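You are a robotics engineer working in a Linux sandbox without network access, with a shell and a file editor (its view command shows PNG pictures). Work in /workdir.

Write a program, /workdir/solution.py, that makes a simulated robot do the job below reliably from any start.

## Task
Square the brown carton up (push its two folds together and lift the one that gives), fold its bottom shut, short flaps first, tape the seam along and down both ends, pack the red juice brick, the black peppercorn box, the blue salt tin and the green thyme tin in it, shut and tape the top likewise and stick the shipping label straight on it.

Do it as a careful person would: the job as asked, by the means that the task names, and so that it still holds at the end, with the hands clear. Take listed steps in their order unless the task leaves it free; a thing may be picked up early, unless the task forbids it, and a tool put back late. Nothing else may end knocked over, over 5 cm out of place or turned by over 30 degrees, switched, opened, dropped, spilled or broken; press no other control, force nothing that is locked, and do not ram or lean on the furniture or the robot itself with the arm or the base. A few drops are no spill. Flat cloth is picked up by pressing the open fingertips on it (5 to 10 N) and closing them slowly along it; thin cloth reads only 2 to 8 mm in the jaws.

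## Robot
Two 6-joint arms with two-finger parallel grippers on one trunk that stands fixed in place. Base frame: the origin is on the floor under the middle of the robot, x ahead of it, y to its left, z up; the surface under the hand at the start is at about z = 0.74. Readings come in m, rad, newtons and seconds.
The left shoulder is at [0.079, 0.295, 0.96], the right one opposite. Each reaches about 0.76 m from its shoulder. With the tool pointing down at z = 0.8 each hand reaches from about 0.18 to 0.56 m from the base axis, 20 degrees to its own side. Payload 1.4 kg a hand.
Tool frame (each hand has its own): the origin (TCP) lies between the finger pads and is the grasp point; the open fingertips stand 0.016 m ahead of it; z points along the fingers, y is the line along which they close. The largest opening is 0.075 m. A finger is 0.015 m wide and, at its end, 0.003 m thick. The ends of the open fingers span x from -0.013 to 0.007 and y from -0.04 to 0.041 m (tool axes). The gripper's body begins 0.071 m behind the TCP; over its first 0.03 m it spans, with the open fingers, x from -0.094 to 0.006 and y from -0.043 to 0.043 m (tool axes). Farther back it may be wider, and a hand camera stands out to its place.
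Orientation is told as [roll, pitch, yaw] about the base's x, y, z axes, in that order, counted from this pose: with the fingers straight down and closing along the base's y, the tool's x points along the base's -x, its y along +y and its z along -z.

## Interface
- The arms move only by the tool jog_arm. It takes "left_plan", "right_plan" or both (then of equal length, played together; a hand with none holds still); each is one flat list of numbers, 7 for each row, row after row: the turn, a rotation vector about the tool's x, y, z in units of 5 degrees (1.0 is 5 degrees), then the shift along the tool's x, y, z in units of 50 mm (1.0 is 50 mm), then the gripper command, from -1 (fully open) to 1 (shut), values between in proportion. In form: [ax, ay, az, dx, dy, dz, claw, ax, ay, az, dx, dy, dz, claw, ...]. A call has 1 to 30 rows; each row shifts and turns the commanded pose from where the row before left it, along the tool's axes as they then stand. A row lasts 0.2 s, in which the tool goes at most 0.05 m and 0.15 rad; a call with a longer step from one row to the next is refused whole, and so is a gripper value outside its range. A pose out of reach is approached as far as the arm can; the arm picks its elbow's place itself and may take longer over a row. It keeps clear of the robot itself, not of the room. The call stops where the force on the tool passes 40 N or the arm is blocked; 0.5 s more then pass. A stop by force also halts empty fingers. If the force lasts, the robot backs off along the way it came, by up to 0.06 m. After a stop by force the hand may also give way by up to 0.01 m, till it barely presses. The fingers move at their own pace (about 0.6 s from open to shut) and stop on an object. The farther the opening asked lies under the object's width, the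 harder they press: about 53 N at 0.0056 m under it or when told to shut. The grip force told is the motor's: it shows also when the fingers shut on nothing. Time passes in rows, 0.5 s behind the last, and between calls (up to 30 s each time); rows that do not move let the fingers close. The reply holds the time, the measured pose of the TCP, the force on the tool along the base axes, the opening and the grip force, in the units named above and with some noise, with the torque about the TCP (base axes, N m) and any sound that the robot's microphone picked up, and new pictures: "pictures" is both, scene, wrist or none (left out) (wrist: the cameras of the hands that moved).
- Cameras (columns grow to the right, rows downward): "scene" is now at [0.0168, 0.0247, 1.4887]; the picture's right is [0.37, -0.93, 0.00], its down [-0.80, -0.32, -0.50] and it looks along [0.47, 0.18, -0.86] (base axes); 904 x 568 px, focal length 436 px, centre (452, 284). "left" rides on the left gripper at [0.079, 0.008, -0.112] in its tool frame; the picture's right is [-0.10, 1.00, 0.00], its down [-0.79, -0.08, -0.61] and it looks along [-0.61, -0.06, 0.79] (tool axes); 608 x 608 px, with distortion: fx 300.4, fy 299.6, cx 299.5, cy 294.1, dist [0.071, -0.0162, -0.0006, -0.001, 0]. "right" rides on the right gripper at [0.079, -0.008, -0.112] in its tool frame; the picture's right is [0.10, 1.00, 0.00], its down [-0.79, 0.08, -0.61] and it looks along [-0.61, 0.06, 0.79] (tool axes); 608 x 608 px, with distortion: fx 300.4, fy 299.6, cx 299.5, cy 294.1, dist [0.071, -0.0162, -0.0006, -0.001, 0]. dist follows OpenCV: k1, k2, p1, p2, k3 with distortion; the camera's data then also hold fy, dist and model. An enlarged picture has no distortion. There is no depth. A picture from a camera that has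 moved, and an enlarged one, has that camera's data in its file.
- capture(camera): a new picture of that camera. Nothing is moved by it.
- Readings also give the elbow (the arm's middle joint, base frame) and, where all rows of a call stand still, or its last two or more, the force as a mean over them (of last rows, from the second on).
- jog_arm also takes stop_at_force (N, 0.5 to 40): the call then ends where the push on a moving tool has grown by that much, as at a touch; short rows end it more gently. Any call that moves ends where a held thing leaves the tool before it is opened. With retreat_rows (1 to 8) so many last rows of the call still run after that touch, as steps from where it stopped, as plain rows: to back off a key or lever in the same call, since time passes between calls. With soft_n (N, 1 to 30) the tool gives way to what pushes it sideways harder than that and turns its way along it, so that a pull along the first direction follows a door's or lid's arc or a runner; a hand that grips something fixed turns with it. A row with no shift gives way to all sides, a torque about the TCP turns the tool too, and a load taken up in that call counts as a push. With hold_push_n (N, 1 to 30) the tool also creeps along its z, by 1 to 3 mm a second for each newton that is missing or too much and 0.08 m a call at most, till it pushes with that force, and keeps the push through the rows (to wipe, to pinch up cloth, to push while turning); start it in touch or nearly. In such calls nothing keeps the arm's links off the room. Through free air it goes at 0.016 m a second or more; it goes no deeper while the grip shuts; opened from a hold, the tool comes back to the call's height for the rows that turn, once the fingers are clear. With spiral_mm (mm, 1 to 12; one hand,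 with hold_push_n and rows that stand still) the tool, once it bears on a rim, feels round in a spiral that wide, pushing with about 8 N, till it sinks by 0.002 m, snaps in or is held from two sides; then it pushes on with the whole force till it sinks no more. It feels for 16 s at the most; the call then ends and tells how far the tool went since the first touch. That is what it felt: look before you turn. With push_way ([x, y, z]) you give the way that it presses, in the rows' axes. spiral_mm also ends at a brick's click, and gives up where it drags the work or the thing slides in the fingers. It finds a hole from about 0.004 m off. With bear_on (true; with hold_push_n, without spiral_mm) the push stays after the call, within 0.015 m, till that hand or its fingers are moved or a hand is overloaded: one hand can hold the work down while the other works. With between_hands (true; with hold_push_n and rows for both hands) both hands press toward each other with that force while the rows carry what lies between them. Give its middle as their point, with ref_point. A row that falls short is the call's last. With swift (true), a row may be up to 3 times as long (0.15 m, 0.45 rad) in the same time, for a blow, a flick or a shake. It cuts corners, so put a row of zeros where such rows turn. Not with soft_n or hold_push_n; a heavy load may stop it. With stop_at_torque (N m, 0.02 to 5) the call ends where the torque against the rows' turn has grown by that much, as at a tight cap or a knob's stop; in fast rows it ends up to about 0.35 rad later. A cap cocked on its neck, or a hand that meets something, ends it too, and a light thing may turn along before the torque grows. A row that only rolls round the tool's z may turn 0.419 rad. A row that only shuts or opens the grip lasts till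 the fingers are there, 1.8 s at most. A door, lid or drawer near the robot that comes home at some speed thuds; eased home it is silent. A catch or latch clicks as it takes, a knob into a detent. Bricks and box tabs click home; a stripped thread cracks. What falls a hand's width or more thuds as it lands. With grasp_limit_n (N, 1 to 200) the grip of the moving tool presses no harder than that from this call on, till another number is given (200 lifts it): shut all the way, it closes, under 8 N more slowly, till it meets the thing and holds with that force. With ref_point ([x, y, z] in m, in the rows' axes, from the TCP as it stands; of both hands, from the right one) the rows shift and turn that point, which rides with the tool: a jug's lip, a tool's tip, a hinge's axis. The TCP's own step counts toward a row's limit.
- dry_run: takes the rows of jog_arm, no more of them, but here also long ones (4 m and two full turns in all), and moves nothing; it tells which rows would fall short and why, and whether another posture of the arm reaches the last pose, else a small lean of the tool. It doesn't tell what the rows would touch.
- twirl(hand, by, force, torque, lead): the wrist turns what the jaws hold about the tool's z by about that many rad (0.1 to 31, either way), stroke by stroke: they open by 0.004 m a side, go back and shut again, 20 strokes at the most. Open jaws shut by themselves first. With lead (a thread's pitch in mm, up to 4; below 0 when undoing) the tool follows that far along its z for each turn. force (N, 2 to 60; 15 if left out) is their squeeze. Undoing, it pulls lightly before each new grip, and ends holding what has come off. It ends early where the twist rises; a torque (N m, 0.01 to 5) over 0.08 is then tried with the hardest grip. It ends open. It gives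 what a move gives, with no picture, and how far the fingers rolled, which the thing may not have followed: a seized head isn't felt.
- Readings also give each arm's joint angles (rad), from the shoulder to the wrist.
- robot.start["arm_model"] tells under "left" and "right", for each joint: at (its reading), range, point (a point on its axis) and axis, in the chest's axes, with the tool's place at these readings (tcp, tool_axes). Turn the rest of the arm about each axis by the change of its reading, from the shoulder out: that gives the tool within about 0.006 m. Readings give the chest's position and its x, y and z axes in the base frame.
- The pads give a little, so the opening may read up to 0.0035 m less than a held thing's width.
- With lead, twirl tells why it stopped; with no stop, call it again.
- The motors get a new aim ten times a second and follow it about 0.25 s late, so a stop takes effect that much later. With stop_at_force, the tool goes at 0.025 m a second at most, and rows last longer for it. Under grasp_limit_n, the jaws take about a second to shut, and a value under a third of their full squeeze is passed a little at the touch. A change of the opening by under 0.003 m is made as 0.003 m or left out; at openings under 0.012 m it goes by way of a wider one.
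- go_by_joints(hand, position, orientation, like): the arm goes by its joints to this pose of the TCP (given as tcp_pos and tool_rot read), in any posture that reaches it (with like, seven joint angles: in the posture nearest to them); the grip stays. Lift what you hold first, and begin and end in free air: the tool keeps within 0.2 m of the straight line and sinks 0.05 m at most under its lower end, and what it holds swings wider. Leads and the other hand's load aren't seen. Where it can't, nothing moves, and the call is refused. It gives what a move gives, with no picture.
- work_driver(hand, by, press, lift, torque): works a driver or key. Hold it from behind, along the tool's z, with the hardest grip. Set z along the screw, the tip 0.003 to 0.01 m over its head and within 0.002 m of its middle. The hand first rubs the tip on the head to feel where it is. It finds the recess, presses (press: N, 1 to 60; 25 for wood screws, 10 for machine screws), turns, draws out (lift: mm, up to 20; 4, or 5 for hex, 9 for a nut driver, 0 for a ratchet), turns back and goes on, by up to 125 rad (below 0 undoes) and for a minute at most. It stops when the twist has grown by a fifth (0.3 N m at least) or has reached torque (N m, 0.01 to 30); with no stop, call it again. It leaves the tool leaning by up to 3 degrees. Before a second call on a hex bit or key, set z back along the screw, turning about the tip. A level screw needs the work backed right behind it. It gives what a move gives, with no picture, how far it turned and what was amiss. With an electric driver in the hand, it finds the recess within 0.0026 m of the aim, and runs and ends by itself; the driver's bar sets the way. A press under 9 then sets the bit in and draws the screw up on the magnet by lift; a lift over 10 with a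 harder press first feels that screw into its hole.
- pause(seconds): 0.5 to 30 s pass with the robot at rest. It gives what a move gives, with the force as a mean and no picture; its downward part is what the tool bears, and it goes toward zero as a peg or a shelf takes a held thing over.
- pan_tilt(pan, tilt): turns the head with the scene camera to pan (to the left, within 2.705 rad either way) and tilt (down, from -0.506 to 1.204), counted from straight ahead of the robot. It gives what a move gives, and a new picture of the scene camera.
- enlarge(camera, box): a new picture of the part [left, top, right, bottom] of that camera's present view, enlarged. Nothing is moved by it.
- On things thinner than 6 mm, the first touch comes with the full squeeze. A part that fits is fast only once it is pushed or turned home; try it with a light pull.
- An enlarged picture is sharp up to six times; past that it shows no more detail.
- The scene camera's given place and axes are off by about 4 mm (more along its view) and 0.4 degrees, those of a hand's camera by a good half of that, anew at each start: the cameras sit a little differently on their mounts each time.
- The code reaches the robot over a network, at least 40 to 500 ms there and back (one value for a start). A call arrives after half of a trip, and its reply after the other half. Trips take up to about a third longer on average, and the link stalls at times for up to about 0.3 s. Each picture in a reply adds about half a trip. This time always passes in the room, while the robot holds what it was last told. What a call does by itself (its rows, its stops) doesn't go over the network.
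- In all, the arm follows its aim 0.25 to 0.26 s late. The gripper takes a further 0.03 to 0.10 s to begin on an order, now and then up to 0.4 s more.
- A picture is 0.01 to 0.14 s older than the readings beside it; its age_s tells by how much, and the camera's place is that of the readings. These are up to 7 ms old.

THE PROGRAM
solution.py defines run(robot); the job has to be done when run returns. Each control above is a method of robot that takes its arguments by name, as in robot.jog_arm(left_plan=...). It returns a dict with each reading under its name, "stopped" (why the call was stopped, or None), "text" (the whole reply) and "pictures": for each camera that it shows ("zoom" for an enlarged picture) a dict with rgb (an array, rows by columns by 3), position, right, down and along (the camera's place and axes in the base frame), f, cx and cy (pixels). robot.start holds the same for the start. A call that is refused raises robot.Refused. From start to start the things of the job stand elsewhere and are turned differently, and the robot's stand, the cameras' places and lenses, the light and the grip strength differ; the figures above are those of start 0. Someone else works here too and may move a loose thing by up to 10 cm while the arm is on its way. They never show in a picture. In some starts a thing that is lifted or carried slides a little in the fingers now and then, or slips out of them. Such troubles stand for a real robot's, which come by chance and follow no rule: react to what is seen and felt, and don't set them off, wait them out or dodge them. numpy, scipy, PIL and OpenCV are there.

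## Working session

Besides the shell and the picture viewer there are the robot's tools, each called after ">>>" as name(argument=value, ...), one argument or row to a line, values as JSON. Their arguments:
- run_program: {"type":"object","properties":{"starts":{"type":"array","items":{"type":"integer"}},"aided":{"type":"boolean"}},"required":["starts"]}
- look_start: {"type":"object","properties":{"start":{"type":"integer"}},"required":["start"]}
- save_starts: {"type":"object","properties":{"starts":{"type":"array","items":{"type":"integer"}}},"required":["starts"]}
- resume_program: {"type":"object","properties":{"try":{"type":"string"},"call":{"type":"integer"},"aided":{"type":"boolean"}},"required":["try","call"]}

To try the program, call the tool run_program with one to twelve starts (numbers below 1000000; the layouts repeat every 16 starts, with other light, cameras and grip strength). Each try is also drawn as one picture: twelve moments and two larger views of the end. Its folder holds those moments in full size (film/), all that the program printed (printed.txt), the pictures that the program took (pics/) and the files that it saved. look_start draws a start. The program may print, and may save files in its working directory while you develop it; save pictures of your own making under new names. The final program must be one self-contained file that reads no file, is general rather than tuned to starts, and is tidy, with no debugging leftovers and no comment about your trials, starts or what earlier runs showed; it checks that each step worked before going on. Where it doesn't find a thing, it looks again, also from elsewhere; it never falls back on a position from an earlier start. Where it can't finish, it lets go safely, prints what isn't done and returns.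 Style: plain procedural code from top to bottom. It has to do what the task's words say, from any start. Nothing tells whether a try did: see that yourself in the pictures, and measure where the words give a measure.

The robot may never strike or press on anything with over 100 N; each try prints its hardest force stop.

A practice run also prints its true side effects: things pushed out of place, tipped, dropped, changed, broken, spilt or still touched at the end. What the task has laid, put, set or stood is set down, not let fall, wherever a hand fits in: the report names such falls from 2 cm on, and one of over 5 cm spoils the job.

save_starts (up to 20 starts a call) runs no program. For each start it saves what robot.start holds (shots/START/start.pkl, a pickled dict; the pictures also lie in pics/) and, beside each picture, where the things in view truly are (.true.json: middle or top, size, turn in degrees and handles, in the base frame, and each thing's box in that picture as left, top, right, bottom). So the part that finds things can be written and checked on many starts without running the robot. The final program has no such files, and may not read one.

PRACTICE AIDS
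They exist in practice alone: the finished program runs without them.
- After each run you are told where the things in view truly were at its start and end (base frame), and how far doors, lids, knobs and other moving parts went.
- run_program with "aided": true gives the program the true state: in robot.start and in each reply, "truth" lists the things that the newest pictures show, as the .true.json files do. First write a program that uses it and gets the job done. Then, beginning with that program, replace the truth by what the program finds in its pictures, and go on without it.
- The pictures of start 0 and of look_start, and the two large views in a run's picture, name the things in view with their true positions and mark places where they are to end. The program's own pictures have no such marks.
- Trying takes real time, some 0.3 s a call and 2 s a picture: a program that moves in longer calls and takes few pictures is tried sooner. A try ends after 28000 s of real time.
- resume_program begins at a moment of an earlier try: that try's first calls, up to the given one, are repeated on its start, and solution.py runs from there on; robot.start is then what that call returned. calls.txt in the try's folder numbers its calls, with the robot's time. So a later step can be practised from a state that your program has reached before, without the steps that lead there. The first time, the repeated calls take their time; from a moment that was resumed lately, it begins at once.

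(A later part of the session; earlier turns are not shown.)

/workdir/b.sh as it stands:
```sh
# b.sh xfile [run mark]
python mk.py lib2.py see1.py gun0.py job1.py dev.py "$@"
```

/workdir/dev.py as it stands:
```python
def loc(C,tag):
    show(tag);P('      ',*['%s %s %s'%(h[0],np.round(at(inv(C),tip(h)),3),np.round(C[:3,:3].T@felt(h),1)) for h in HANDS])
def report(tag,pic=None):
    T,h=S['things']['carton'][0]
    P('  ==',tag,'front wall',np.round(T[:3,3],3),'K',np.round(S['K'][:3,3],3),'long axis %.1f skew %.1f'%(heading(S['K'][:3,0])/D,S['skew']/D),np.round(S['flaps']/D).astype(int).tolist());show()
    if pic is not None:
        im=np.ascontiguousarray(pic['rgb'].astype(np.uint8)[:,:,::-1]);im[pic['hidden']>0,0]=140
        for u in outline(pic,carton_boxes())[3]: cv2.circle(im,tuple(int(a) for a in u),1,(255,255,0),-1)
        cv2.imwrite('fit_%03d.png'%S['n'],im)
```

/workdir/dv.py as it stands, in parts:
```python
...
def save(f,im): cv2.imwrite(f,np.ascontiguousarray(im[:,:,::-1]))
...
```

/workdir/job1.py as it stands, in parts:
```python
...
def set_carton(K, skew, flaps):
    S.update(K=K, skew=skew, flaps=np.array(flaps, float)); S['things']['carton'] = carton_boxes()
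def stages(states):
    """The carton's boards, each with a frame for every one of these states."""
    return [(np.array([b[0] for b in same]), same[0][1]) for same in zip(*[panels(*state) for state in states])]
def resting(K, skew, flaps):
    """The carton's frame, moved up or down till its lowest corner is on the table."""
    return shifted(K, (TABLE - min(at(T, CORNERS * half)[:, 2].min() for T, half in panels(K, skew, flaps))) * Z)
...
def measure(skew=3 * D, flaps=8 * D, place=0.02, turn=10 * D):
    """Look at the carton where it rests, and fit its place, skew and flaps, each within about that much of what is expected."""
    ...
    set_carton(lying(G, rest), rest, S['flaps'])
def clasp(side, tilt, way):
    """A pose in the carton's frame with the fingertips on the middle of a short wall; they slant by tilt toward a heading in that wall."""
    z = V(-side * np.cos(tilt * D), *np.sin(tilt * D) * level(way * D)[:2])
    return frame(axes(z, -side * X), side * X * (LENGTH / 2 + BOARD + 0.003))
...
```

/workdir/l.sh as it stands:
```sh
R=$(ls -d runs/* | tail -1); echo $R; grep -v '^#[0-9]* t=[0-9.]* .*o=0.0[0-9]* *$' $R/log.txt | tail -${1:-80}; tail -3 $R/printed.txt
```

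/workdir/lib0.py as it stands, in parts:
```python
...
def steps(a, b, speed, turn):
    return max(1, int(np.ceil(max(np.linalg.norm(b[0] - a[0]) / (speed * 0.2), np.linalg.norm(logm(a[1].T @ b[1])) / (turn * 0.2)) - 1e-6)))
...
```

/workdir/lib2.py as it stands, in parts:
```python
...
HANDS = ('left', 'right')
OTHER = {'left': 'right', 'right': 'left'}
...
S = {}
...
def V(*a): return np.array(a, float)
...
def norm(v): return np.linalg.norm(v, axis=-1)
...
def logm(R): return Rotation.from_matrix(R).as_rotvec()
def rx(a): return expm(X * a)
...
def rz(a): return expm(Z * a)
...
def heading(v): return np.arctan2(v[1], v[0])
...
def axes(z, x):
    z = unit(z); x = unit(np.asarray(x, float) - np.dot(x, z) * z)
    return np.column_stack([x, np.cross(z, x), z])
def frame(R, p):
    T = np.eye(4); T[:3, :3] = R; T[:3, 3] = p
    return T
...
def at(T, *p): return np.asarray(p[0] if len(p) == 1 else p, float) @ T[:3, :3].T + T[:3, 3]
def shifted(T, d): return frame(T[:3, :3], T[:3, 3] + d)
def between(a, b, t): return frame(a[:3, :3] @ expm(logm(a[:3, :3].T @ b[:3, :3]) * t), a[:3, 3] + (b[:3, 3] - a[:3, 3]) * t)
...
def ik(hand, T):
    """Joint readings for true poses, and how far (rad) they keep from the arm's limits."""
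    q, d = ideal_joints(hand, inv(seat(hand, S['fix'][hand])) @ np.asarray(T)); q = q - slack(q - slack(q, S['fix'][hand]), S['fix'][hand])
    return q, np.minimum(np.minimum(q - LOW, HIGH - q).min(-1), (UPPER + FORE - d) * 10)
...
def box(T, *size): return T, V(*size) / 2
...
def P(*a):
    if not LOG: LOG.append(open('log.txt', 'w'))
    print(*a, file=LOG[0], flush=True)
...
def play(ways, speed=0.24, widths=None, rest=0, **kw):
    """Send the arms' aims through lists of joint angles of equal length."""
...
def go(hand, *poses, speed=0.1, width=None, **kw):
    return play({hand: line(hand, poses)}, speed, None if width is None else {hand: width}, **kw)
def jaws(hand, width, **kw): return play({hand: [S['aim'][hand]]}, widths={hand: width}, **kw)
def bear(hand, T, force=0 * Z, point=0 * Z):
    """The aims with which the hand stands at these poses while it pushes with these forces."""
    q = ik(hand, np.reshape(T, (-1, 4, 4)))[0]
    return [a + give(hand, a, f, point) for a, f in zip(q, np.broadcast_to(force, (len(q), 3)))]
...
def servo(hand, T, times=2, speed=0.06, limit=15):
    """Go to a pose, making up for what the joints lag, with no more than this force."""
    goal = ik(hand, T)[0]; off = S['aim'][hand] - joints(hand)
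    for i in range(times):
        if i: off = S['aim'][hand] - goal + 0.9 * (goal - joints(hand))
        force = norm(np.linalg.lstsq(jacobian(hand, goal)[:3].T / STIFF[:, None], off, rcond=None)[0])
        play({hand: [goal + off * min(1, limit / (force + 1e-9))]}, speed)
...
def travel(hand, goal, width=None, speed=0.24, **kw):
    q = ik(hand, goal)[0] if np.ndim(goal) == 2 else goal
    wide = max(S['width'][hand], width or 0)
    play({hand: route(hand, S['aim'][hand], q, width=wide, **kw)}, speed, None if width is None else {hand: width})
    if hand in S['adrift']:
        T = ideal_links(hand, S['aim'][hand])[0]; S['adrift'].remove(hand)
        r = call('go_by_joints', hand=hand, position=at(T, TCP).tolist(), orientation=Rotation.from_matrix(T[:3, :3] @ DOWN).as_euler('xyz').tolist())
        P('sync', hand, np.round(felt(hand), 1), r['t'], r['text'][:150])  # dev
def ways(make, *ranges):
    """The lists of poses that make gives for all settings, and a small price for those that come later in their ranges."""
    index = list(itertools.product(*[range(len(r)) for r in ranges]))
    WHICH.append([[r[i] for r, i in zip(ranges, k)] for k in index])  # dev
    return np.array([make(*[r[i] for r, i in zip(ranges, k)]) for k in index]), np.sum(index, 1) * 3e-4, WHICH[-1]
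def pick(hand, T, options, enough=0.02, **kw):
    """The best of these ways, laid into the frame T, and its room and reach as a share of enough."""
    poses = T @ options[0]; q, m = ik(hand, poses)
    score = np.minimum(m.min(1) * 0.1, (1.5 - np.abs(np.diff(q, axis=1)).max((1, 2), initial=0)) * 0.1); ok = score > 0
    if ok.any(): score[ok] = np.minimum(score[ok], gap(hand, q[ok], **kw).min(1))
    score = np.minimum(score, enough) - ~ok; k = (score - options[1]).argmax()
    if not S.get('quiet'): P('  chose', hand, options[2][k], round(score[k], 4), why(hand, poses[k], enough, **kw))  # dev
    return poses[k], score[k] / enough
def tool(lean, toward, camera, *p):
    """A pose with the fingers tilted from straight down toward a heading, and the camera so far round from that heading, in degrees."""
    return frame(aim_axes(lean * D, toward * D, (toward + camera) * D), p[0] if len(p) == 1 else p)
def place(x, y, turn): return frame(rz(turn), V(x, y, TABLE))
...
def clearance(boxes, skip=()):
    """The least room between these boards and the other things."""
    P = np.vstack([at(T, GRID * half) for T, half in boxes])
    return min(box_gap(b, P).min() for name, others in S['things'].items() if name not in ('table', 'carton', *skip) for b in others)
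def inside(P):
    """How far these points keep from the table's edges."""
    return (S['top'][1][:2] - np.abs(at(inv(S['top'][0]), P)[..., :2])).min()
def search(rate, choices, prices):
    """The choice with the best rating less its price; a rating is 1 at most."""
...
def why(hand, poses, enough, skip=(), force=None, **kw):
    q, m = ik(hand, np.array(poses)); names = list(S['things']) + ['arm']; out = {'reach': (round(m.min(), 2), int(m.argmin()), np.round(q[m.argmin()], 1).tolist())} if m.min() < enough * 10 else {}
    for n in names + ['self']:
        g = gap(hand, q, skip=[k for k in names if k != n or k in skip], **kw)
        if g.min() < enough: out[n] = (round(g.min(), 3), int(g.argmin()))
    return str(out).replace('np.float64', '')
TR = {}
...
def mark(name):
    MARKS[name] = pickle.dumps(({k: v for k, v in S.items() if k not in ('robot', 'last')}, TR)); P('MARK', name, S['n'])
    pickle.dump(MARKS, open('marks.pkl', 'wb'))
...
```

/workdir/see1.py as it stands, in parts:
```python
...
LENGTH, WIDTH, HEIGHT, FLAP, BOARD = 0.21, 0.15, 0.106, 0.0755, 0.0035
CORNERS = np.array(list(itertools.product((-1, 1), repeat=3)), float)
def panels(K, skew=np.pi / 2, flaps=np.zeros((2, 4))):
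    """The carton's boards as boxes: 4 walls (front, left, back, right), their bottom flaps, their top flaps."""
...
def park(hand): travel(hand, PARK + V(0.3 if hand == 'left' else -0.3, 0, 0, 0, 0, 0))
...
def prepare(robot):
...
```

View /workdir/start0/pics/000_scene.png

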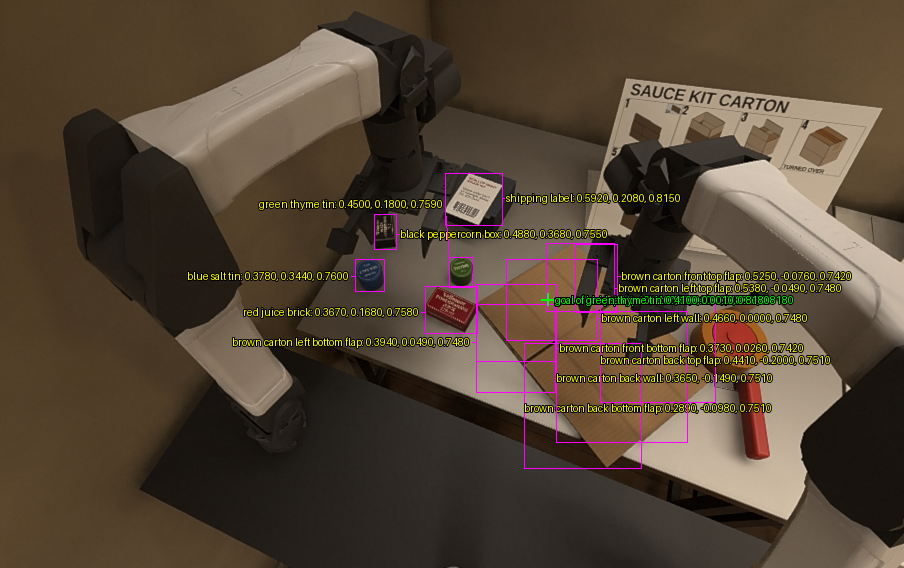

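```bash
cd /workdir && cat mk.py && python - <<'E'
import re
s=open('job1.py').read()
s=s[:s.index('def clasp(')]
s+='''def pinch(half, side, slant, along, flip):
    """A pose in a flap's frame with the jaws on its corner, slanted from along the hinge toward the hinge."""
    z = V(-side * np.cos(slant * D), -np.sin(slant * D), 0)
    return frame(axes(z, np.cross(z, Z) * flip), V(side * (half - 0.018 - along), FLAP / 2 - 0.018, 0) + 0.012 * z)
def upper_end(K): return int(K[2, 2] > 0)
def carry_ways(goal, end, n=7):
    """The carton's way to this frame, and the best pinch of each hand on each flap of one end."""
    K = S['K']; shape = S['skew'], S['flaps']; boards = panels(np.eye(4), *shape)
    path = [K] + [shifted(resting(between(K, goal, t), *shape), 0.02 * Z) for t in np.linspace(0, 1, n)] + [goal]
    room = min([clearance(panels(T, *shape)) for T in path[1::2]] + [inside(at(goal, CORNERS * V(0.1, 0.07, 0.05)))]) / 0.02
    frames = np.array([K] + path + [goal]); moving = stages([(T, *shape) for T in frames]); back = frame(np.eye(3), -0.05 * Z)
    for k in range(4 + 4 * end, 8 + 4 * end):
        F, half = boards[k]
        options = ways(lambda *way: [F @ pinch(half[0], *way) @ T for T in [back] + [np.eye(4)] * len(path) + [back]], (1, -1), (45, 60, 30, 75, 15, 90, 0, 105, -15), (0, 0.025, 0.05), (1, -1))
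        for hand in HANDS:
            poses, rating = pick(hand, frames, options, 0.012, width=0.03, skip=['arm'], carton=moving[:k] + moving[k + 1:])
            yield min(room, rating), hand, k, poses
def move_carton(goals, prices, end):
    """Pinch a flap of one end, and carry the carton to one of these frames."""
    goal, rating = search(lambda G: [max(w[0] for w in carry_ways(G, end))], goals, prices)
    rating, hand, k, (near, grip, *way, down, off) = max(carry_ways(goal, end), key=lambda w: w[0])
    P('move', hand, k, np.round(goal[:3, 3], 3), heading(goal[:3, 0]) / D, rating)  # dev
    travel(hand, near, 0.04); go(hand, grip, speed=0.06); servo(hand, grip); jaws(hand, 0)
    loc(np.eye(4), 'pinched')  # dev
    for T in way:
        go(hand, T)
        loc(np.eye(4), 'carry')  # dev
    go(hand, down, speed=0.05); servo(hand, down); jaws(hand, 0.03)
    loc(np.eye(4), 'down')  # dev
    go(hand, off, speed=0.06); set_carton(goal, S['skew'], S['flaps'])
def standing(x, y, turn, end):
    """The frame of the carton standing with this end up."""
    return resting(frame(rz(turn) @ rx(np.pi * (1 - end)), V(x, y, 1)), S['skew'], S['flaps'])
def hinge(K, i):
    """The frame at the middle of an upper flap's hinge: x inward, z up."""
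    T, half = panels(K, S['skew'])[i]
    return frame(rz(heading(-T[:3, 2])), T[:3, 3] + half[1] * Z)
def on_flap(angle, r=0.058): return r * V(np.sin(angle), 0, np.cos(angle)) + 0.005 * V(-np.cos(angle), 0, np.sin(angle))
'''
open('job1.py','w').write(s)
E
cat > x9.py <<'E'
def run(robot):
    st=prepare(robot)
    import time
    for psi in (120,135,150,165):
      for x,y in ((0.38,0),(0.44,0),(0.41,0.05),(0.41,-0.05)):
        S['quiet']=True;t=time.time()
        G=min((standing(x,y,a*D,0) for a in (psi,psi+180)),key=lambda G:norm(logm(G[:3,:3].T@S['K'][:3,:3])))
        print(psi,x,y,[(round(w[0],2),w[1],w[2]) for w in carry_ways(G,0) if w[0]>0.2],round(time.time()-t,1))
E
sh b.sh x9.py 040_start6 squared; python mock.py 6 2>&1 | sed 's/np.float64//g'
```

```text
import sys,pickle,base64,zlib,glob
files=[a for a in sys.argv[1:] if a.endswith('.py')];rest=[a for a in sys.argv[1:] if not a.endswith('.py')]
src=''.join(open(f).read() for f in files)
if rest:
    d=glob.glob('runs/'+rest[0]+'*')[0];m=pickle.load(open(d+'/marks.pkl','rb'))[rest[1]]
    src+='\nSTATE=%r\n'%((rest[1],base64.b64encode(zlib.compress(m))),);print(d,'call',pickle.loads(m)[0]['n'])
open('solution.py','w').write(src)
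runs/040_start6 call 135
120 0.38 0 [] 0.3
120 0.44 0 [] 0.3
120 0.41 0.05 [] 0.3
120 0.41 -0.05 [] 0.3
135 0.38 0 [] 0.3
135 0.44 0 [] 0.3
135 0.41 0.05 [] 0.3
135 0.41 -0.05 [] 0.3
150 0.38 0 [] 0.3
150 0.44 0 [] 0.3
150 0.41 0.05 [] 0.3
150 0.41 -0.05 [] 0.3
165 0.38 0 [] 0.3
165 0.44 0 [] 0.3
165 0.41 0.05 [] 0.3
165 0.41 -0.05 [] 0.4
```

```bash
cd /workdir && cat > x9.py <<'E'
def run(robot):
    st=prepare(robot)
    print(S['K'],S['flaps']/D,S['skew']/D)
    for n,b in S['things'].items(): print(n,[(np.round(T[:3,3],3),np.round(2*h,3)) for T,h in b][:2])
    for psi in (90,135):
      for x,y in ((0.38,0),):
        G=min((standing(x,y,a*D,0) for a in (psi,psi+180)),key=lambda G:norm(logm(G[:3,:3].T@S['K'][:3,:3])))
        print(psi,x,y,[(round(w[0],2),w[1],w[2]) for w in carry_ways(G,0)])
E
sh b.sh x9.py 040_start6 squared; python mock.py 6 2>&1 | sed 's/np.float64//g'; cat log.txt
```

```text
runs/040_start6 call 135
[[ 0.0833  0.      0.9965  0.4971]
 [ 0.9965  0.     -0.0833  0.0412]
 [ 0.      1.      0.      0.8185]
 [ 0.      0.      0.      1.    ]] [[ -1.5607   0.1831 -41.4402  -0.3369]
 [  1.8537   0.2131  -1.0778   0.0844]] 88.01792508701054
table [(array([0.5 , 0.  , 0.64]), array([3. , 3. , 0.2]))]
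plate [(array([0.  , 0.  , 0.87]), array([0.314, 0.82 , 0.05 ]))]
mast [(array([-0.04,  0.  ,  1.25]), array([0.08, 0.08, 0.7 ]))]
red juice brick [(array([0.398, 0.269, 0.758]), array([0.085, 0.048, 0.036]))]
black peppercorn box [(array([0.41 , 0.37 , 0.755]), array([0.068, 0.044, 0.03 ]))]
blue salt tin [(array([0.594, 0.443, 0.76 ]), array([0.052, 0.052, 0.04 ]))]
green thyme tin [(array([0.488, 0.39 , 0.759]), array([0.046, 0.046, 0.038]))]
green chives pot [(array([ 0.4  , -0.545,  0.76 ]), array([0.042, 0.042, 0.041]))]
purple shallot pot [(array([ 0.4 , -0.47,  0.76]), array([0.042, 0.042, 0.041]))]
blue thyme pot [(array([ 0.475, -0.47 ,  0.76 ]), array([0.042, 0.042, 0.041]))]
label feeder [(array([0.676, 0.3  , 0.777]), array([0.12 , 0.118, 0.075]))]
walls [(array([0.5  , 0.685, 1.   ]), array([3. , 0.3, 2. ])), (array([0.952, 0.   , 0.87 ]), array([0.3 , 0.36, 0.28]))]
red tape gun [(array([ 0.587, -0.268,  0.769]), array([0.11 , 0.11 , 0.058])), (array([ 0.677, -0.29 ,  0.769]), array([0.07 , 0.065, 0.058]))]
leaflet [(array([ 0.899, -0.005,  0.873]), array([0.42 , 0.193, 0.265]))]
carton [(array([0.497, 0.044, 0.742]), array([0.21 , 0.106, 0.004])), (array([0.506, 0.148, 0.819]), array([0.15 , 0.098, 0.004]))]
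label [(array([0.65 , 0.3  , 0.815]), array([0.076, 0.114, 0.004]))]
90 0.38 0 [((-85.79), 'left', 4), ((-83.63), 'right', 4), ((-87.75), 'left', 5), ((-87.53), 'right', 5), ((-85.13), 'left', 6), ((-1.0), 'right', 6), ((-88.89), 'left', 7), ((-85.99), 'right', 7)]
135 0.38 0 [((-87.57), 'left', 4), ((-4.09), 'right', 4), ((-84.5), 'left', 5), ((-86.61), 'right', 5), ((-3.51), 'left', 6), ((-94.73), 'right', 6), ((-91.62), 'left', 7), ((-86.76), 'right', 7)]
  chose left [1, 15, 0.025, 1] -1.0294 {'reach': ((-0.29), 8, [-0.2, 0.0, 2.5, -0.1, -1.2, -2.4]), 'table': ((-0.046), 0), 'red juice brick': ((-0.039), 2), 'black peppercorn box': ((-0.021), 0), 'carton': ((-0.009), 1)}
  chose right [1, 105, 0.025, 1] -1.0036 {'reach': ((-0.04), 0, [1.3, 1.5, 1.6, -1.6, -1.1, -1.6]), 'table': ((-0.049), 0), 'plate': ((-0.044), 0)}
  chose left [-1, 105, 0, 1] -1.053 {'reach': ((-0.53), 10, [-0.5, 0.8, 0.5, 2.1, -0.1, -0.5]), 'table': ((-0.05), 1), 'plate': ((-0.047), 0)}
  chose right [-1, 75, 0, 1] -1.0503 {'reach': ((-0.5), 0, [1.3, 2.0, 0.5, -2.0, -1.3, -1.0]), 'table': ((-0.122), 0), 'plate': ((-0.064), 0), 'carton': ((-0.002), 10)}
  chose left [-1, 15, 0.025, -1] -1.0216 {'reach': ((-0.22), 10, [-0.0, 1.1, 1.0, 1.8, -1.3, -1.8]), 'carton': ((0.001), 2)}
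  chose right [1, 0, 0.05, -1] 0.0013 {'reach': ((0.01), 10, [0.1, 0.7, 1.8, -1.1, 1.5, 0.8])}
  chose left [1, 105, 0, 1] -1.0667 {'reach': ((-0.67), 10, [-0.9, 1.0, 0.2, 2.1, -0.2, 2.2]), 'table': ((-0.048), 1), 'plate': ((-0.052), 0), 'carton': ((-0.004), 8)}
  chose right [-1, 90, 0.05, -1] -1.0319 {'reach': ((-0.32), 0, [1.2, 0.9, 2.6, -1.9, -1.3, 0.1]), 'table': ((-0.028), 0), 'plate': ((-0.06), 0)}
  chose left [-1, 105, 0.025, -1] -1.0508 {'reach': ((-0.51), 0, [-1.2, 1.5, 2.1, -2.0, 0.8, 1.6]), 'table': ((-0.049), 0), 'plate': ((-0.04), 3)}
  chose right [1, 105, 0, 1] -0.0491 {'reach': ((0.02), 10, [0.9, 0.3, 1.2, 1.5, 0.3, -1.4]), 'table': ((-0.049), 0), 'plate': ((-0.045), 0), 'carton': ((0.004), 1)}
  chose left [1, 75, 0.05, 1] -1.014 {'reach': ((-0.14), 10, [-0.4, 0.4, 1.2, 1.7, -0.3, -1.2]), 'table': ((0.008), 1), 'plate': ((0.008), 1)}
  chose right [-1, 90, 0.025, 1] -1.0393 {'reach': ((-0.39), 10, [1.0, 0.9, 0.2, 1.9, 0.1, 0.2]), 'table': ((-0.06), 0), 'plate': ((-0.035), 0)}
  chose left [-1, 45, 0, 1] 0.012 {}
  chose right [1, 0, 0.025, 1] -1.1368 {'reach': ((-1.37), 8, [0.3, 1.6, 0.2, 2.9, 1.2, 0.7]), 'carton': ((-0.019), 8)}
  chose left [1, 105, 0, -1] -1.0994 {'reach': ((-0.99), 10, [-0.7, 1.1, 0.2, 1.9, -0.3, -1.4]), 'table': ((-0.05), 1), 'plate': ((-0.03), 0), 'carton': ((-0.001), 7)}
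  chose right [1, 90, 0.025, -1] -1.0411 {'reach': ((-0.41), 0, [1.2, 1.0, 2.5, -1.9, -1.3, 0.1]), 'table': ((-0.061), 0), 'plate': ((-0.042), 0)}
```

```bash
cd /workdir && sed -i 's/inside(at(goal, CORNERS \* V(0.1, 0.07, 0.05)))/inside(at(goal, CORNERS * V(0.065, 0.04, 0.03)))/' job1.py && cat >> job1.py <<'E'
def turned(end, angles):
    flaps = S['flaps'].copy()
    for i, a in angles.items(): flaps[end, i] = a
    return flaps
def fold_ways(K, flaps, angles, hands):
    """The ways on which these hands push these upper flaps through these angles, one row of angles for each."""
    end = upper_end(K); steps = np.transpose(angles); n = len(steps); found = []
    moving = stages([(K, S['skew'], turned(end, dict(zip(flaps, a)))) for a in [steps[0], *steps, steps[-1] - 45 * D]])
    for hand, i, sweep in zip(hands, flaps, angles):
        def way(lean, toward, camera, side):
            T = [tool(min(lean, 150 - a / D), toward, camera, on_flap(a) + side * Y) for a in sweep]
            return [shifted(T[0], 0.03 * V(-np.cos(sweep[0]), 0, max(np.sin(sweep[0]), 0.3)))] + T + [shifted(T[-1], V(-0.03, 0, 0.05))]
        k = 4 + 4 * end + i
        options = ways(way, (45, 30, 60, 15), (0, 25, -25, 50, -50, 75, -75), range(0, 360, 45), (0,))
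        other = None if not found else ik(OTHER[hand], found[0][0][-3:-1])[0]
        found.append(pick(hand, hinge(K, i), options, 0.01, width=0, touch=['carton'], tips=8, skip=['arm'] * (not found), carton=moving, other=other))
    return found
def sides(K, flaps): return sorted(flaps, key=lambda i: -hinge(K, i)[1, 3])
E
cat > x9.py <<'E'
def run(robot):
    st=prepare(robot);K0=S['K'];f0=S['flaps'].copy();S['quiet']=True
    for psi in (90,120,135,150):
      for x,y in ((0.36,0),(0.44,0),(0.44,0.05),(0.44,-0.05)):
        set_carton(K0,S['skew'],f0)
        G=min((standing(x,y,a*D,0) for a in (psi,psi+180)),key=lambda G:norm(logm(G[:3,:3].T@S['K'][:3,:3])))
        S['top']=box(place(0.5,0.06,0),0.7,0.95,0)
        out=[round(max(w[0] for w in carry_ways(G,0)),2)]
        set_carton(G,S['skew'],f0);sh=sides(G,(1,3));lo=sides(G,(0,2))
        out+=['short']+[round(w[1],2) for w in fold_ways(G,sh,[np.linspace(0,80*D,5)]*2,HANDS)]
        set_carton(G,S['skew'],turned(0,{1:50*D,3:50*D}))
        out+=['over']+[round(fold_ways(G,[i],[np.linspace(50*D,138*D,5)],[h])[0][1],2) for i,h in zip(sh,HANDS)]
        set_carton(G,S['skew'],turned(0,{1:88*D,3:88*D}))
        out+=['long']+[round(w[1],2) for w in fold_ways(G,lo,[np.linspace(S['flaps'][0,i],85*D,5) for i in lo],HANDS)]
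        print(psi,x,y,out)
E
sh b.sh x9.py 040_start6 squared; time python mock.py 6 2>&1 | sed 's/np.float64//g'
```

```text
runs/040_start6 call 135
90 0.36 0 [(0.14), 'short', (1.0), (1.0), 'over', (1.0), (1.0), 'long', (1.0), (-0.6)]
90 0.44 0 [(0.02), 'short', (1.0), (1.0), 'over', (1.0), (1.0), 'long', (1.0), (-103.39)]
90 0.44 0.05 [(0.2), 'short', (1.0), (1.0), 'over', (1.0), (1.0), 'long', (1.0), (-104.81)]
90 0.44 -0.05 [(-83.63), 'short', (1.0), (1.0), 'over', (1.0), (1.0), 'long', (1.0), (-103.59)]
120 0.36 0 [(1.0), 'short', (1.0), (1.0), 'over', (1.0), (1.0), 'long', (0.41), (1.0)]
120 0.44 0 [(1.0), 'short', (1.0), (1.0), 'over', (1.0), (1.0), 'long', (-0.02), (1.0)]
120 0.44 0.05 [(1.0), 'short', (1.0), (1.0), 'over', (1.0), (-0.05), 'long', (0.34), (1.0)]
120 0.44 -0.05 [(1.0), 'short', (1.0), (1.0), 'over', (1.0), (1.0), 'long', (-0.12), (1.0)]
135 0.36 0 [(1.0), 'short', (1.0), (1.0), 'over', (1.0), (0.89), 'long', (0.69), (1.0)]
135 0.44 0 [(1.0), 'short', (1.0), (0.64), 'over', (1.0), (0.14), 'long', (0.41), (1.0)]
135 0.44 0.05 [(1.0), 'short', (1.0), (0.55), 'over', (1.0), (-0.83), 'long', (0.41), (1.0)]
135 0.44 -0.05 [(1.0), 'short', (1.0), (0.64), 'over', (1.0), (1.0), 'long', (0.34), (0.99)]
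150 0.36 0 [(1.0), 'short', (1.0), (0.64), 'over', (1.0), (1.0), 'long', (0.89), (0.97)]
150 0.44 0 [(1.0), 'short', (1.0), (0.41), 'over', (1.0), (-100.26), 'long', (0.68), (1.0)]
150 0.44 0.05 [(1.0), 'short', (1.0), (0.06), 'over', (1.0), (-101.65), 'long', (0.66), (0.98)]
150 0.44 -0.05 [(1.0), 'short', (1.0), (0.49), 'over', (1.0), (-0.56), 'long', (0.89), (1.0)]
real	0m17.181s
user	0m15.920s
sys	0m0.601s
```

```bash
cd /workdir && cat >> job1.py <<'E'
def fold(flaps, angle, hands):
    """Push these upper flaps over to this angle, one with each hand, and let them spring back."""
    K = S['K']; end = upper_end(K); angles = [np.linspace(S['flaps'][end, i], angle, 5) for i in flaps]
    found = [w[0] for w in fold_ways(K, flaps, angles, hands)]
    for hand, W in zip(hands, found): travel(hand, W[0], 0)
    for k in range(5):
        play({hand: bear(hand, W[k + 1], hinge(K, i)[:3, :3] @ V(np.cos(a[k]), 0, -np.sin(a[k])) * min(6, 1 + 5 * k)) for hand, W, i, a in zip(hands, found, flaps, angles)}, 0.07)
        loc(K, 'fold')  # dev
    play({hand: bear(hand, W[[-3, -1]]) for hand, W in zip(hands, found)}, 0.08)
    set_carton(K, S['skew'], turned(end, {i: 0.7 * (angle - 15 * D) for i in flaps}))
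    loc(K, 'off')  # dev
E
cat > x8.py <<'E'
def run(robot):
    st=prepare(robot)
    if st=='squared':
        G=min((standing(0.44,-0.02,a*D,0) for a in (130,310)),key=lambda G:norm(logm(G[:3,:3].T@S['K'][:3,:3])))
        move_carton([G],[0],0);park('left');measure();mark('standing');st='standing'
    if st=='standing':
        sh=sides(S['K'],(1,3));fold(sh,80*D,HANDS);park('left');park('right');measure(flaps=15*D);mark('short')
E
sh b.sh x8.py 040_start6 squared; time python mock.py 6 2>&1 | sed 's/np.float64//g'; grep -E 'chose|move|UNREA' log.txt | tail -4
```

```text
runs/040_start6 call 135
  chose right [1, 90, 0, -1] -1.0462 {'reach': ((-0.46), 0, [1.2, 1.2, 2.5, -2.0, -1.3, 0.1]), 'table': ((-0.086), 0), 'plate': ((-0.048), 0), 'carton': ((-0.0), 10)}
move left 6 [ 0.44  -0.02   0.869] 130.0 1.0
  chose left [45, 0, 135, 0] 0.01 {}
  chose right [45, -50, 135, 0] 0.01 {}
real	0m2.197s
user	0m1.904s
sys	0m0.081s
```

>>> resume_program(
  try="040_start6",
  call=135,
  aided=true,
)

```text
start 6: the program ran to its end; ended at 260 s after 32 calls; force stops 0; side effects: none; picture: runs/049_start6/film.png
truly, at the start (base frame, m): brown carton middle [0.505, 0.1, 0.742], turned -90.0 degrees; red juice brick middle [0.398, 0.269, 0.758], turned 2.0 degrees; brown carton inside top [0.458, 0.1, 0.818], turned -90.0 degrees; black peppercorn box middle [0.41, 0.37, 0.755], turned 0.0 degrees; blue salt tin middle [0.594, 0.443, 0.76], turned -133.0 degrees; green thyme tin middle [0.488, 0.39, 0.759], turned -179.0 degrees; shipping label middle [0.65, 0.3, 0.815], turned -90.0 degrees; brown carton back bottom flap middle [0.414, -0.05, 0.751], turned to 0.0 degrees (shut 90.0, open 0.0); brown carton front bottom flap middle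 [0.414, 0.1, 0.742], turned to 0.0 degrees (shut 90.0, open 0.0); brown carton left bottom flap middle [0.418, 0.13, 0.748], turned to 0.0 degrees (shut 90.0, open 0.0); brown carton right bottom flap middle [0.418, -0.08, 0.744], turned to -0.0 degrees (shut 90.0, open 0.0); brown carton back wall middle [0.505, -0.05, 0.751], turned to 178.0 degrees (shut 90.0, open 0.0); brown carton left wall middle [0.505, 0.13, 0.748], turned to 2.0 degrees (shut 90.0, open 0.0); brown carton back top flap middle [0.596, -0.05, 0.751], turned to 0.0 degrees (shut 90.0, open 0.0); brown carton left top flap middle [0.592, 0.13, 0.748], turned to 0.0 degrees (shut 90.0, open 0.0); brown carton front top flap middle [0.596, 0.1, 0.742], turned to 0.0 degrees (shut 90.0, open 0.0)
truly, at the end (base frame, m): brown carton middle [0.315, -0.078, 0.869], turned -20.0 degrees; red juice brick middle [0.398, 0.269, 0.758], turned 2.0 degrees; brown carton inside top [0.341, -0.006, 0.916], turned -20.0 degrees; black peppercorn box middle [0.41, 0.37, 0.755], turned 0.0 degrees; blue salt tin middle [0.594, 0.443, 0.76], turned -133.0 degrees; green thyme tin middle [0.488, 0.39, 0.759], turned -179.0 degrees; shipping label middle [0.65, 0.3, 0.815], turned -90.0 degrees; brown carton front bottom flap middle [0.315, -0.079, 0.96], turned to -1.3 degrees (shut 90.0, open 0.0); brown carton back bottom flap middle [0.42, 0.066, 0.951], turned to -41.7 degrees (shut 90.0, open 0.0); brown carton right bottom flap middle [0.463, -0.054, 0.956], turned to 1.5 degrees (shut 90.0, open 0.0); brown carton left bottom flap middle [0.263, 0.019, 0.956], turned to 0.6 degrees (shut 90.0, open 0.0); purple shallot pot middle [0.4, -0.47, 0.76], turned 90.0 degrees; blue thyme pot middle [0.475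, -0.47, 0.76], turned 90.0 degrees; green chives pot middle [0.4, -0.545, 0.76], turned 90.0 degrees
truly, parts that move: brown carton back bottom flap turns from 90 (shut) to 0 (open) degrees: 0 at the start, -45.3 to 0 on the way, -41.7 at the end; brown carton front bottom flap turns from 90 (shut) to 0 (open) degrees: 0 at the start, -1.3 to 0.1 on the way, -1.3 at the end; brown carton left bottom flap turns from 90 (shut) to 0 (open) degrees: 0 at the start, 0 to 0.7 on the way, 0.6 at the end; brown carton right bottom flap turns from 90 (shut) to 0 (open) degrees: -0 at the start, -0.5 to 1.5 on the way, 1.5 at the end; brown carton back wall turns from 90 (shut) to 0 (open) degrees: 178 at the start, 92 to 178 on the way, 109.5 at the end; brown carton left wall turns from 90 (shut) to 0 (open) degrees: 2 at the start, 2 to 88 on the way, 70.5 at the end; brown carton back top flap turns from 90 (shut) to 0 (open) degrees: 0 at the start, -0.3 to 0 on the way, -0 at the end; brown carton left top flap turns from 90 (shut) to 0 (open) degrees: 0 at the start, 0 to 0 on the way, 0 at the end
```

```bash
cd /workdir && sh l.sh 200 | grep -v 'chose' | cut -c1-260
```

```text
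runs/049_start6
  search 1 price 0.00
move left 6 [ 0.44  -0.02   0.869] 130.0 1.0
   T pinched ([0.496, 0.045, 0.744], -95.0, 2) bbf:-39 lw:88 rw:88
       l [0.417 0.121 0.931] [ 2.3 -1.7 -2. ] r [ 0.318 -0.376  1.142] [-0.  -0.2 -0.3]
   T carry ([0.484, 0.048, 0.747], -95.0, 3) bbf:-40 lw:88 rw:88
       l [0.409 0.123 0.937] [-2.7  2.4  2.9] r [ 0.318 -0.376  1.142] [ 0.  -0.2 -0.3]
   T carry ([0.449, 0.034, 0.789], -88.0, 19) bbf:-37 lw:88 rw:88
       l [0.42  0.118 0.988] [ 0.4 -1.   0. ] r [ 0.318 -0.376  1.142] [ 0.  -0.2 -0.3]
   T carry ([0.421, 0.015, 0.828], -81.0, 35) bbf:-37 lw:87 rw:87
       l [0.434 0.111 1.022] [-0.1 -0.8  0.9] r [ 0.318 -0.376  1.142] [ 0.  -0.2 -0.2]
   T carry ([0.402, -0.005, 0.86], -72.0, 49) bbf:-37 lw:86 rw:86
       l [0.449 0.108 1.039] [-0.6 -0.5  1.2] r [ 0.318 -0.376  1.142] [ 0.  -0.2 -0.2]
   T carry ([0.392, -0.022, 0.875], -64.0, 61) bbf:-40 lw:86 rw:86
       l [0.462 0.107 1.037] [-0.4 -0.8  1.3] r [ 0.318 -0.376  1.142] [ 0.  -0.2 -0.2]
   T carry ([0.385, -0.039, 0.876], -56.0, 72) bbf:-43 lw:86 rw:86
       l [0.471 0.108 1.013] [-0.5 -0.8  1.4] r [ 0.318 -0.376  1.142] [ 0.  -0.2 -0.2]
   T carry ([0.38, -0.057, 0.869], -50.0, 83) bbf:-45 lw:86 rw:86
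       l [0.477 0.109 0.978] [ 0.6 -2.2  0.5] r [ 0.318 -0.376  1.142] [-0.  -0.2 -0.2]
   T down ([0.373, -0.066, 0.869], -50.0, 90) bbf:-42 lw:84 rw:84
       l [0.475 0.104 0.959] [ 0.3 -0.7 -0.6] r [ 0.317 -0.376  1.142] [-0.  -0.2 -0.2]
  == measured 0.92 front wall [ 0.376 -0.066  0.869] K [ 0.439 -0.023  0.869] long axis 130.3 skew 84.4 [[-1, -1, -45, 0], [1, 0, 0, 0]]
   T  ([0.373, -0.066, 0.869], -50.0, 90) lw:84 rw:84
MARK standing 155
   T fold ([0.373, -0.067, 0.869], -49.0, 90) bbf:-42 lw:84 rw:84
       l [ 0.114  0.001 -0.107] [-0.6  0.2 -0.1] r [-0.11  -0.002 -0.102] [-0.1 -0.  -0.9]
   T fold ([0.33, -0.09, 0.869], -22.0, 90) bbf:-42 lw:63 rw:63
       l [ 0.086 -0.005 -0.107] [-2.5 -0.1  0.5] r [-0.074 -0.001 -0.1  ] [2.1 0.1 0.2]
   T fold ([0.318, -0.081, 0.869], -21.0, 90) bbf:-42 lw:70 rw:70
       l [ 0.072 -0.008 -0.089] [-0.3  0.   0.2] r [-0.052 -0.008 -0.08 ] [-0.2  0.5 -0.1]
   T fold ([0.315, -0.078, 0.869], -20.0, 90) bbf:-42 lw:70 rw:70
       l [ 0.072 -0.012 -0.06 ] [-0.8  0.3  0.8] r [-0.047 -0.01  -0.057] [-0.4  0.1 -0.2]
   T fold ([0.315, -0.078, 0.869], -20.0, 90) bbf:-42 lw:70 rw:70
       l [ 0.075 -0.011 -0.034] [-1.4  0.5  2.1] r [-0.049 -0.01  -0.038] [0.1 1.  0.9]
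   T off ([0.315, -0.078, 0.869], -20.0, 90) bbf:-42 lw:70 rw:70
       l [ 0.081 -0.004 -0.107] [ 2.3 -0.4 -2.5] r [-0.078  0.002 -0.116] [ 0.4 -0.4  0. ]
  == measured 0.31 front wall [ 0.385 -0.074  0.869] K [ 0.433 -0.015  0.869] long axis 151.2 skew 79.5 [[-3, 41, -13, 40], [-11, -4, -5, 14]]
   T  ([0.315, -0.078, 0.869], -20.0, 90) bbf:-42
MARK short 167
```

View /workdir/runs/049_start6/film.png

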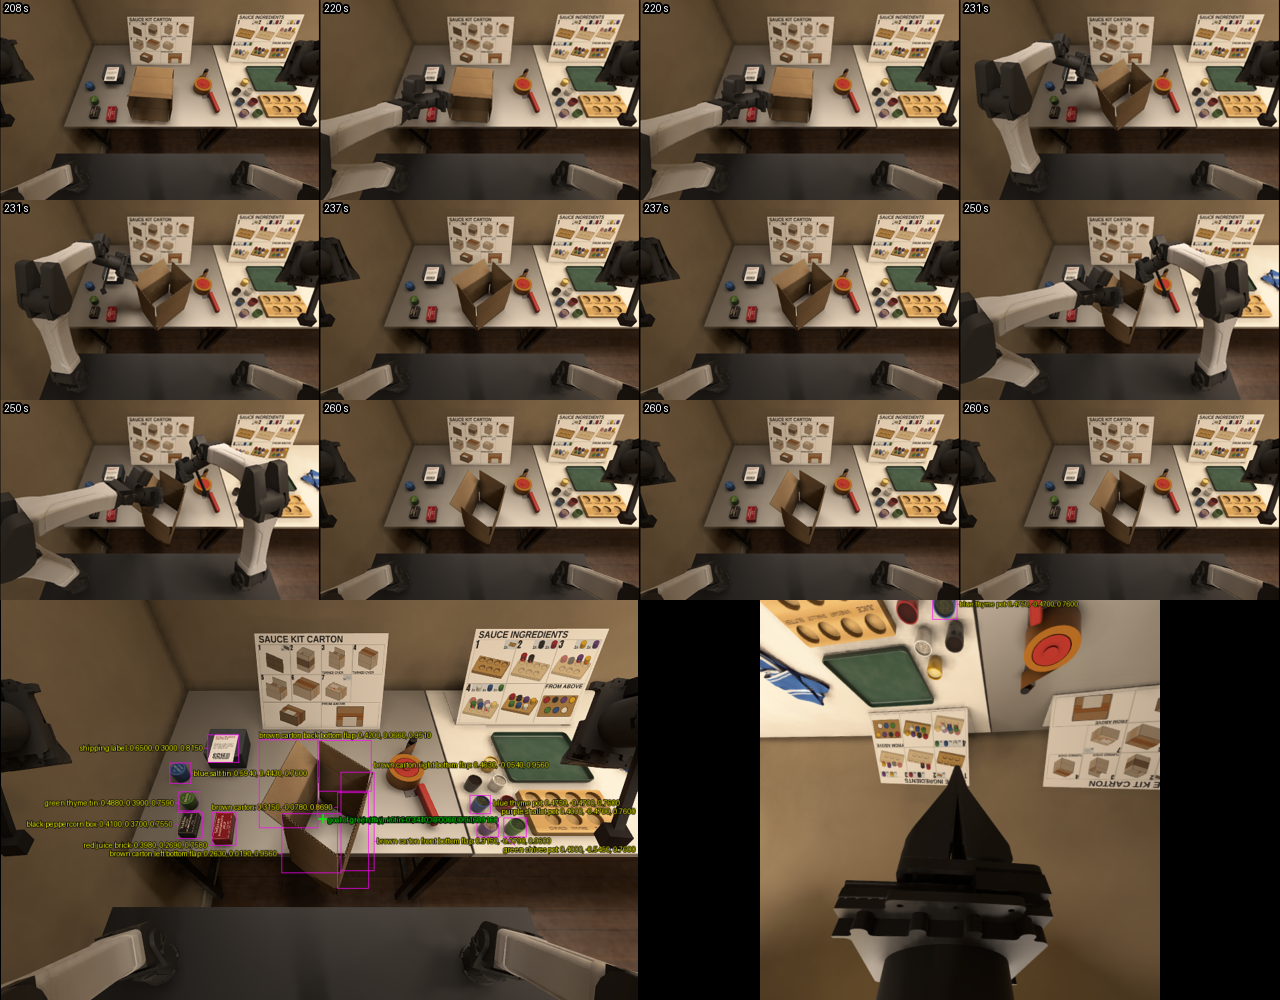

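```bash
cd /workdir && ls runs/049_start6/film/ && tail -14 runs/049_start6/calls.txt | cut -c1-150; python - <<'E'
from PIL import Image
import glob
f=sorted(glob.glob('runs/049_start6/film/*'))
a=[Image.open(f[i]) for i in (6,7)];print(a[0].size)
w,h=a[0].size
im=Image.new('RGB',(1400,600))
for k,i in enumerate(a): im.paste(i.crop((int(w*0.25),int(h*0.1),int(w*0.75),int(h*0.78))).resize((700,600)),(700*k,0))
im.save('v/a.png')
E
```

```text
00_208s.png
01_220s.png
02_220s.png
03_231s.png
04_231s.png
05_237s.png
06_237s.png
07_250s.png
08_250s.png
09_260s.png
10_260s.png
11_260s.png
154 237.3 s capture
155 237.6 s enlarge
156 242.3 s jog_arm
157 244.9 s jog_arm
158 246.2 s jog_arm
159 247.7 s jog_arm
160 248.9 s jog_arm
161 250.2 s jog_arm
162 251.5 s jog_arm
163 253.4 s jog_arm
164 257.0 s jog_arm
165 259.5 s jog_arm
166 259.7 s capture
167 260.1 s enlarge
(640, 400)
```

View /workdir/v/a.png

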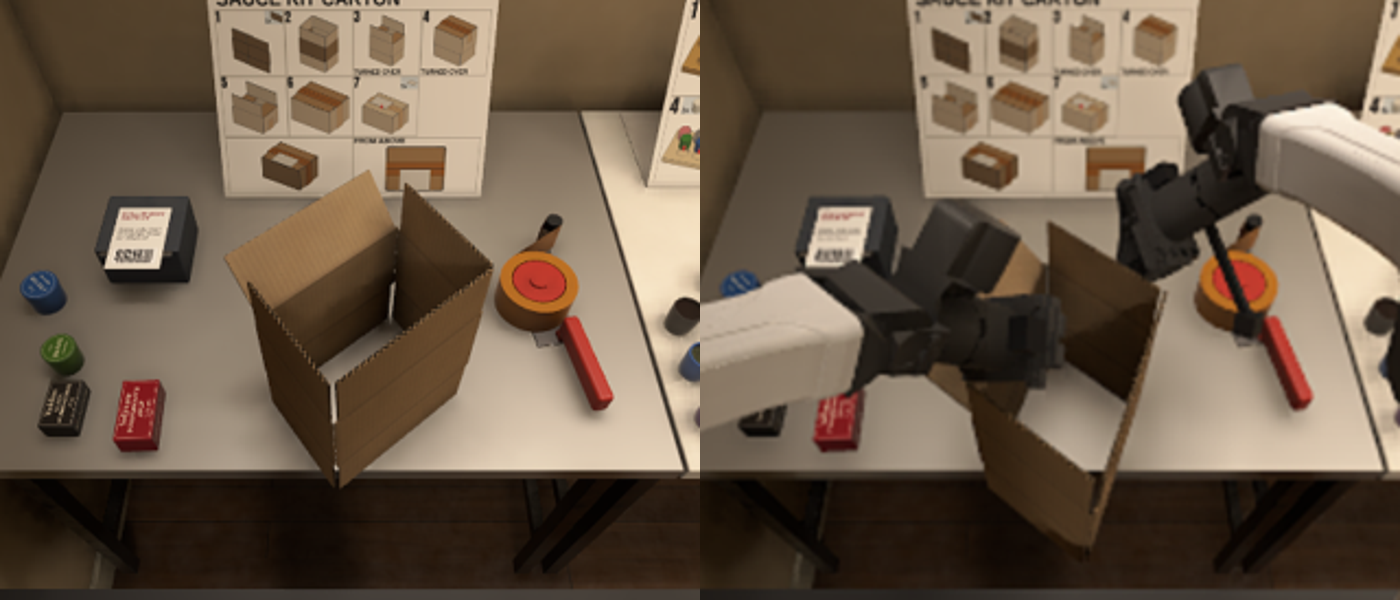

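```bash
cd /workdir
python - <<'E'
s=open('job1.py').read()
a=s.index('def on_flap');b=s.index('def turned')
s=s[:a]+'''def on_flap(angle, lean, toward, camera, side=0, r=0.06, width=0.03):
    """The pose, in a hinge's frame, in which the pad of the outer finger bears on the flap at this angle."""
    T = tool(lean, toward, camera - toward, r * V(np.sin(angle), 0, np.cos(angle)) + BOARD / 2 * V(-np.cos(angle), 0, np.sin(angle)) + side * Y)
    return shifted(T, np.sign(T[0, 1]) * T[:3, 1] * width / 2)
'''+s[b:]
a=s.index('        def way(lean, toward, camera, side)');b=s.index('def sides')
s=s[:a]+'''        def way(lean, toward, camera):
            T = [on_flap(a, min(lean, 150 - a / D), toward, camera) for a in sweep]
            return [shifted(T[0], 0.04 * V(-np.cos(sweep[0]), 0, max(np.sin(sweep[0]), 0.5)))] + T + [shifted(T[-1], V(-0.04, 0, 0.07))]
        options = ways(way, (35, 45, 25, 15), (0, 25, -25, 50, -50, 75, -75), (90, -90, 70, -70, 110, -110))
        other = None if not found else ik(OTHER[hand], found[0][0][-3:-1])[0]
        found.append(pick(hand, hinge(K, i), options, 0.01, width=0.03, touch=['carton'], tips=12, skip=['arm'] * (not found), carton=moving, other=other))
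    return found
'''+s[b:]
s=s.replace("for hand, W in zip(hands, found): travel(hand, W[0], 0)","for hand, W in zip(hands, found): travel(hand, W[0], 0.03)").replace('steps[-1] - 45 * D','0.7 * (steps[-1] - 15 * D)')
open('job1.py','w').write(s)
E
cat > x8.py <<'E'
def run(robot):
    st=prepare(robot)
    if st=='standing':
        sh=sides(S['K'],(1,3));fold(sh,80*D,HANDS);park('left');park('right');measure(flaps=15*D);mark('short')
        for i,h in zip(sh,HANDS): fold([i],138*D,[h]);park(h);measure(flaps=15*D)
        mark('over')
E
sh b.sh x8.py 049_start6 standing; time python mock.py 6 2>&1 | sed 's/np.float64//g'; grep -E 'chose|move|UNREA' log.txt | tail -4
```

```text
runs/049_start6 call 155
  chose left [35, 0, -90] 0.01 {}
  chose right [45, -50, 90] 0.01 {}
  chose left [35, 50, -70] -0.0013 {'carton': ((-0.001), 5)}
  chose right [35, -75, 110] -0.0073 {'reach': ((0.09), 6, [0.4, 0.9, 0.6, 1.4, 0.1, -0.5]), 'carton': ((-0.007), 5)}
real	0m1.373s
user	0m1.414s
sys	0m0.090s
```

>>> resume_program(
  try="049_start6",
  call=155,
  aided=true,
)

```text
start 6: the program ran to its end; ended at 292 s after 32 calls; force stops 0; side effects: none; picture: runs/050_start6/film.png
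truly, at the start (base frame, m): brown carton middle [0.505, 0.1, 0.742], turned -90.0 degrees; red juice brick middle [0.398, 0.269, 0.758], turned 2.0 degrees; brown carton inside top [0.458, 0.1, 0.818], turned -90.0 degrees; black peppercorn box middle [0.41, 0.37, 0.755], turned 0.0 degrees; blue salt tin middle [0.594, 0.443, 0.76], turned -133.0 degrees; green thyme tin middle [0.488, 0.39, 0.759], turned -179.0 degrees; shipping label middle [0.65, 0.3, 0.815], turned -90.0 degrees; brown carton back bottom flap middle [0.414, -0.05, 0.751], turned to 0.0 degrees (shut 90.0, open 0.0); brown carton front bottom flap middle [0.414, 0.1, 0.742], turned to 0.0 degrees (shut 90.0, open 0.0); brown carton left bottom flap middle [0.418, 0.13, 0.748], turned to 0.0 degrees (shut 90.0, open 0.0); brown carton right bottom flap middle [0.418, -0.08, 0.744], turned to -0.0 degrees (shut 90.0, open 0.0); brown carton back wall middle [0.505, -0.05, 0.751], turned to 178.0 degrees (shut 90.0, open 0.0); brown carton left wall middle [0.505, 0.13, 0.748], turned to 2.0 degrees (shut 90.0, open 0.0); brown carton back top flap middle [0.596, -0.05, 0.751], turned to 0.0 degrees (shut 90.0, open 0.0); brown carton left top flap middle [0.592, 0.13, 0.748], turned to 0.0 degrees (shut 90.0, open 0.0); brown carton front top flap middle [0.596, 0.1, 0.742], turned to 0.0 degrees (shut 90.0, open 0.0)
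truly, at the end (base frame, m): brown carton middle [0.36, -0.05, 0.869], turned -53.0 degrees; red juice brick middle [0.398, 0.269, 0.758], turned 2.0 degrees; brown carton inside top [0.422, -0.005, 0.916], turned -53.0 degrees; black peppercorn box middle [0.41, 0.37, 0.755], turned 0.0 degrees; blue salt tin middle [0.594, 0.443, 0.76], turned -133.0 degrees; green thyme tin middle [0.488, 0.39, 0.759], turned -179.0 degrees; shipping label middle [0.65, 0.3, 0.815], turned -90.0 degrees; brown carton front bottom flap middle [0.36, -0.051, 0.96], turned to -1.0 degrees (shut 90.0, open 0.0); brown carton left bottom flap middle [0.381, 0.048, 0.927], turned to 76.5 degrees (shut 90.0, open 0.0); purple shallot pot middle [0.4, -0.47, 0.76], turned 90.0 degrees; brown carton right bottom flap middle [0.467, -0.063, 0.931], turned to 71.2 degrees (shut 90.0, open 0.0); brown carton left wall middle [0.36, 0.078, 0.869], turned to 87.4 degrees (shut 90.0, open 0.0); green chives pot middle [0.4, -0.545, 0.76], turned 90.0 degrees; blue thyme pot middle [0.475, -0.47, 0.76], turned 90.0 degrees; brown carton back bottom flap middle [0.508, 0.051, 0.951], turned to -41.8 degrees (shut 90.0, open 0.0); brown carton right wall middle [0.488, -0.093, 0.869], turned to 87.4 degrees (shut 90.0, open 0.0)
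truly, parts that move: brown carton back bottom flap turns from 90 (shut) to 0 (open) degrees: 0 at the start, -45.3 to 0 on the way, -41.8 at the end; brown carton front bottom flap turns from 90 (shut) to 0 (open) degrees: 0 at the start, -4.2 to 5.4 on the way, -1 at the end; brown carton left bottom flap turns from 90 (shut) to 0 (open) degrees: 0 at the start, 0 to 156.3 on the way, 76.5 at the end; brown carton right bottom flap turns from 90 (shut) to 0 (open) degrees: -0 at the start, -0.5 to 144.3 on the way, 71.2 at the end; brown carton back wall turns from 90 (shut) to 0 (open) degrees: 178 at the start, 88.6 to 178 on the way, 92.6 at the end; brown carton left wall turns from 90 (shut) to 0 (open) degrees: 2 at the start, 2 to 88 on the way, 87.4 at the end; brown carton back top flap turns from 90 (shut) to 0 (open) degrees: 0 at the start, -0.3 to 1.7 on the way, 1.3 at the end; brown carton left top flap turns from 90 (shut) to 0 (open) degrees: 0 at the start, 0 to 0 on the way, -0 at the end
```

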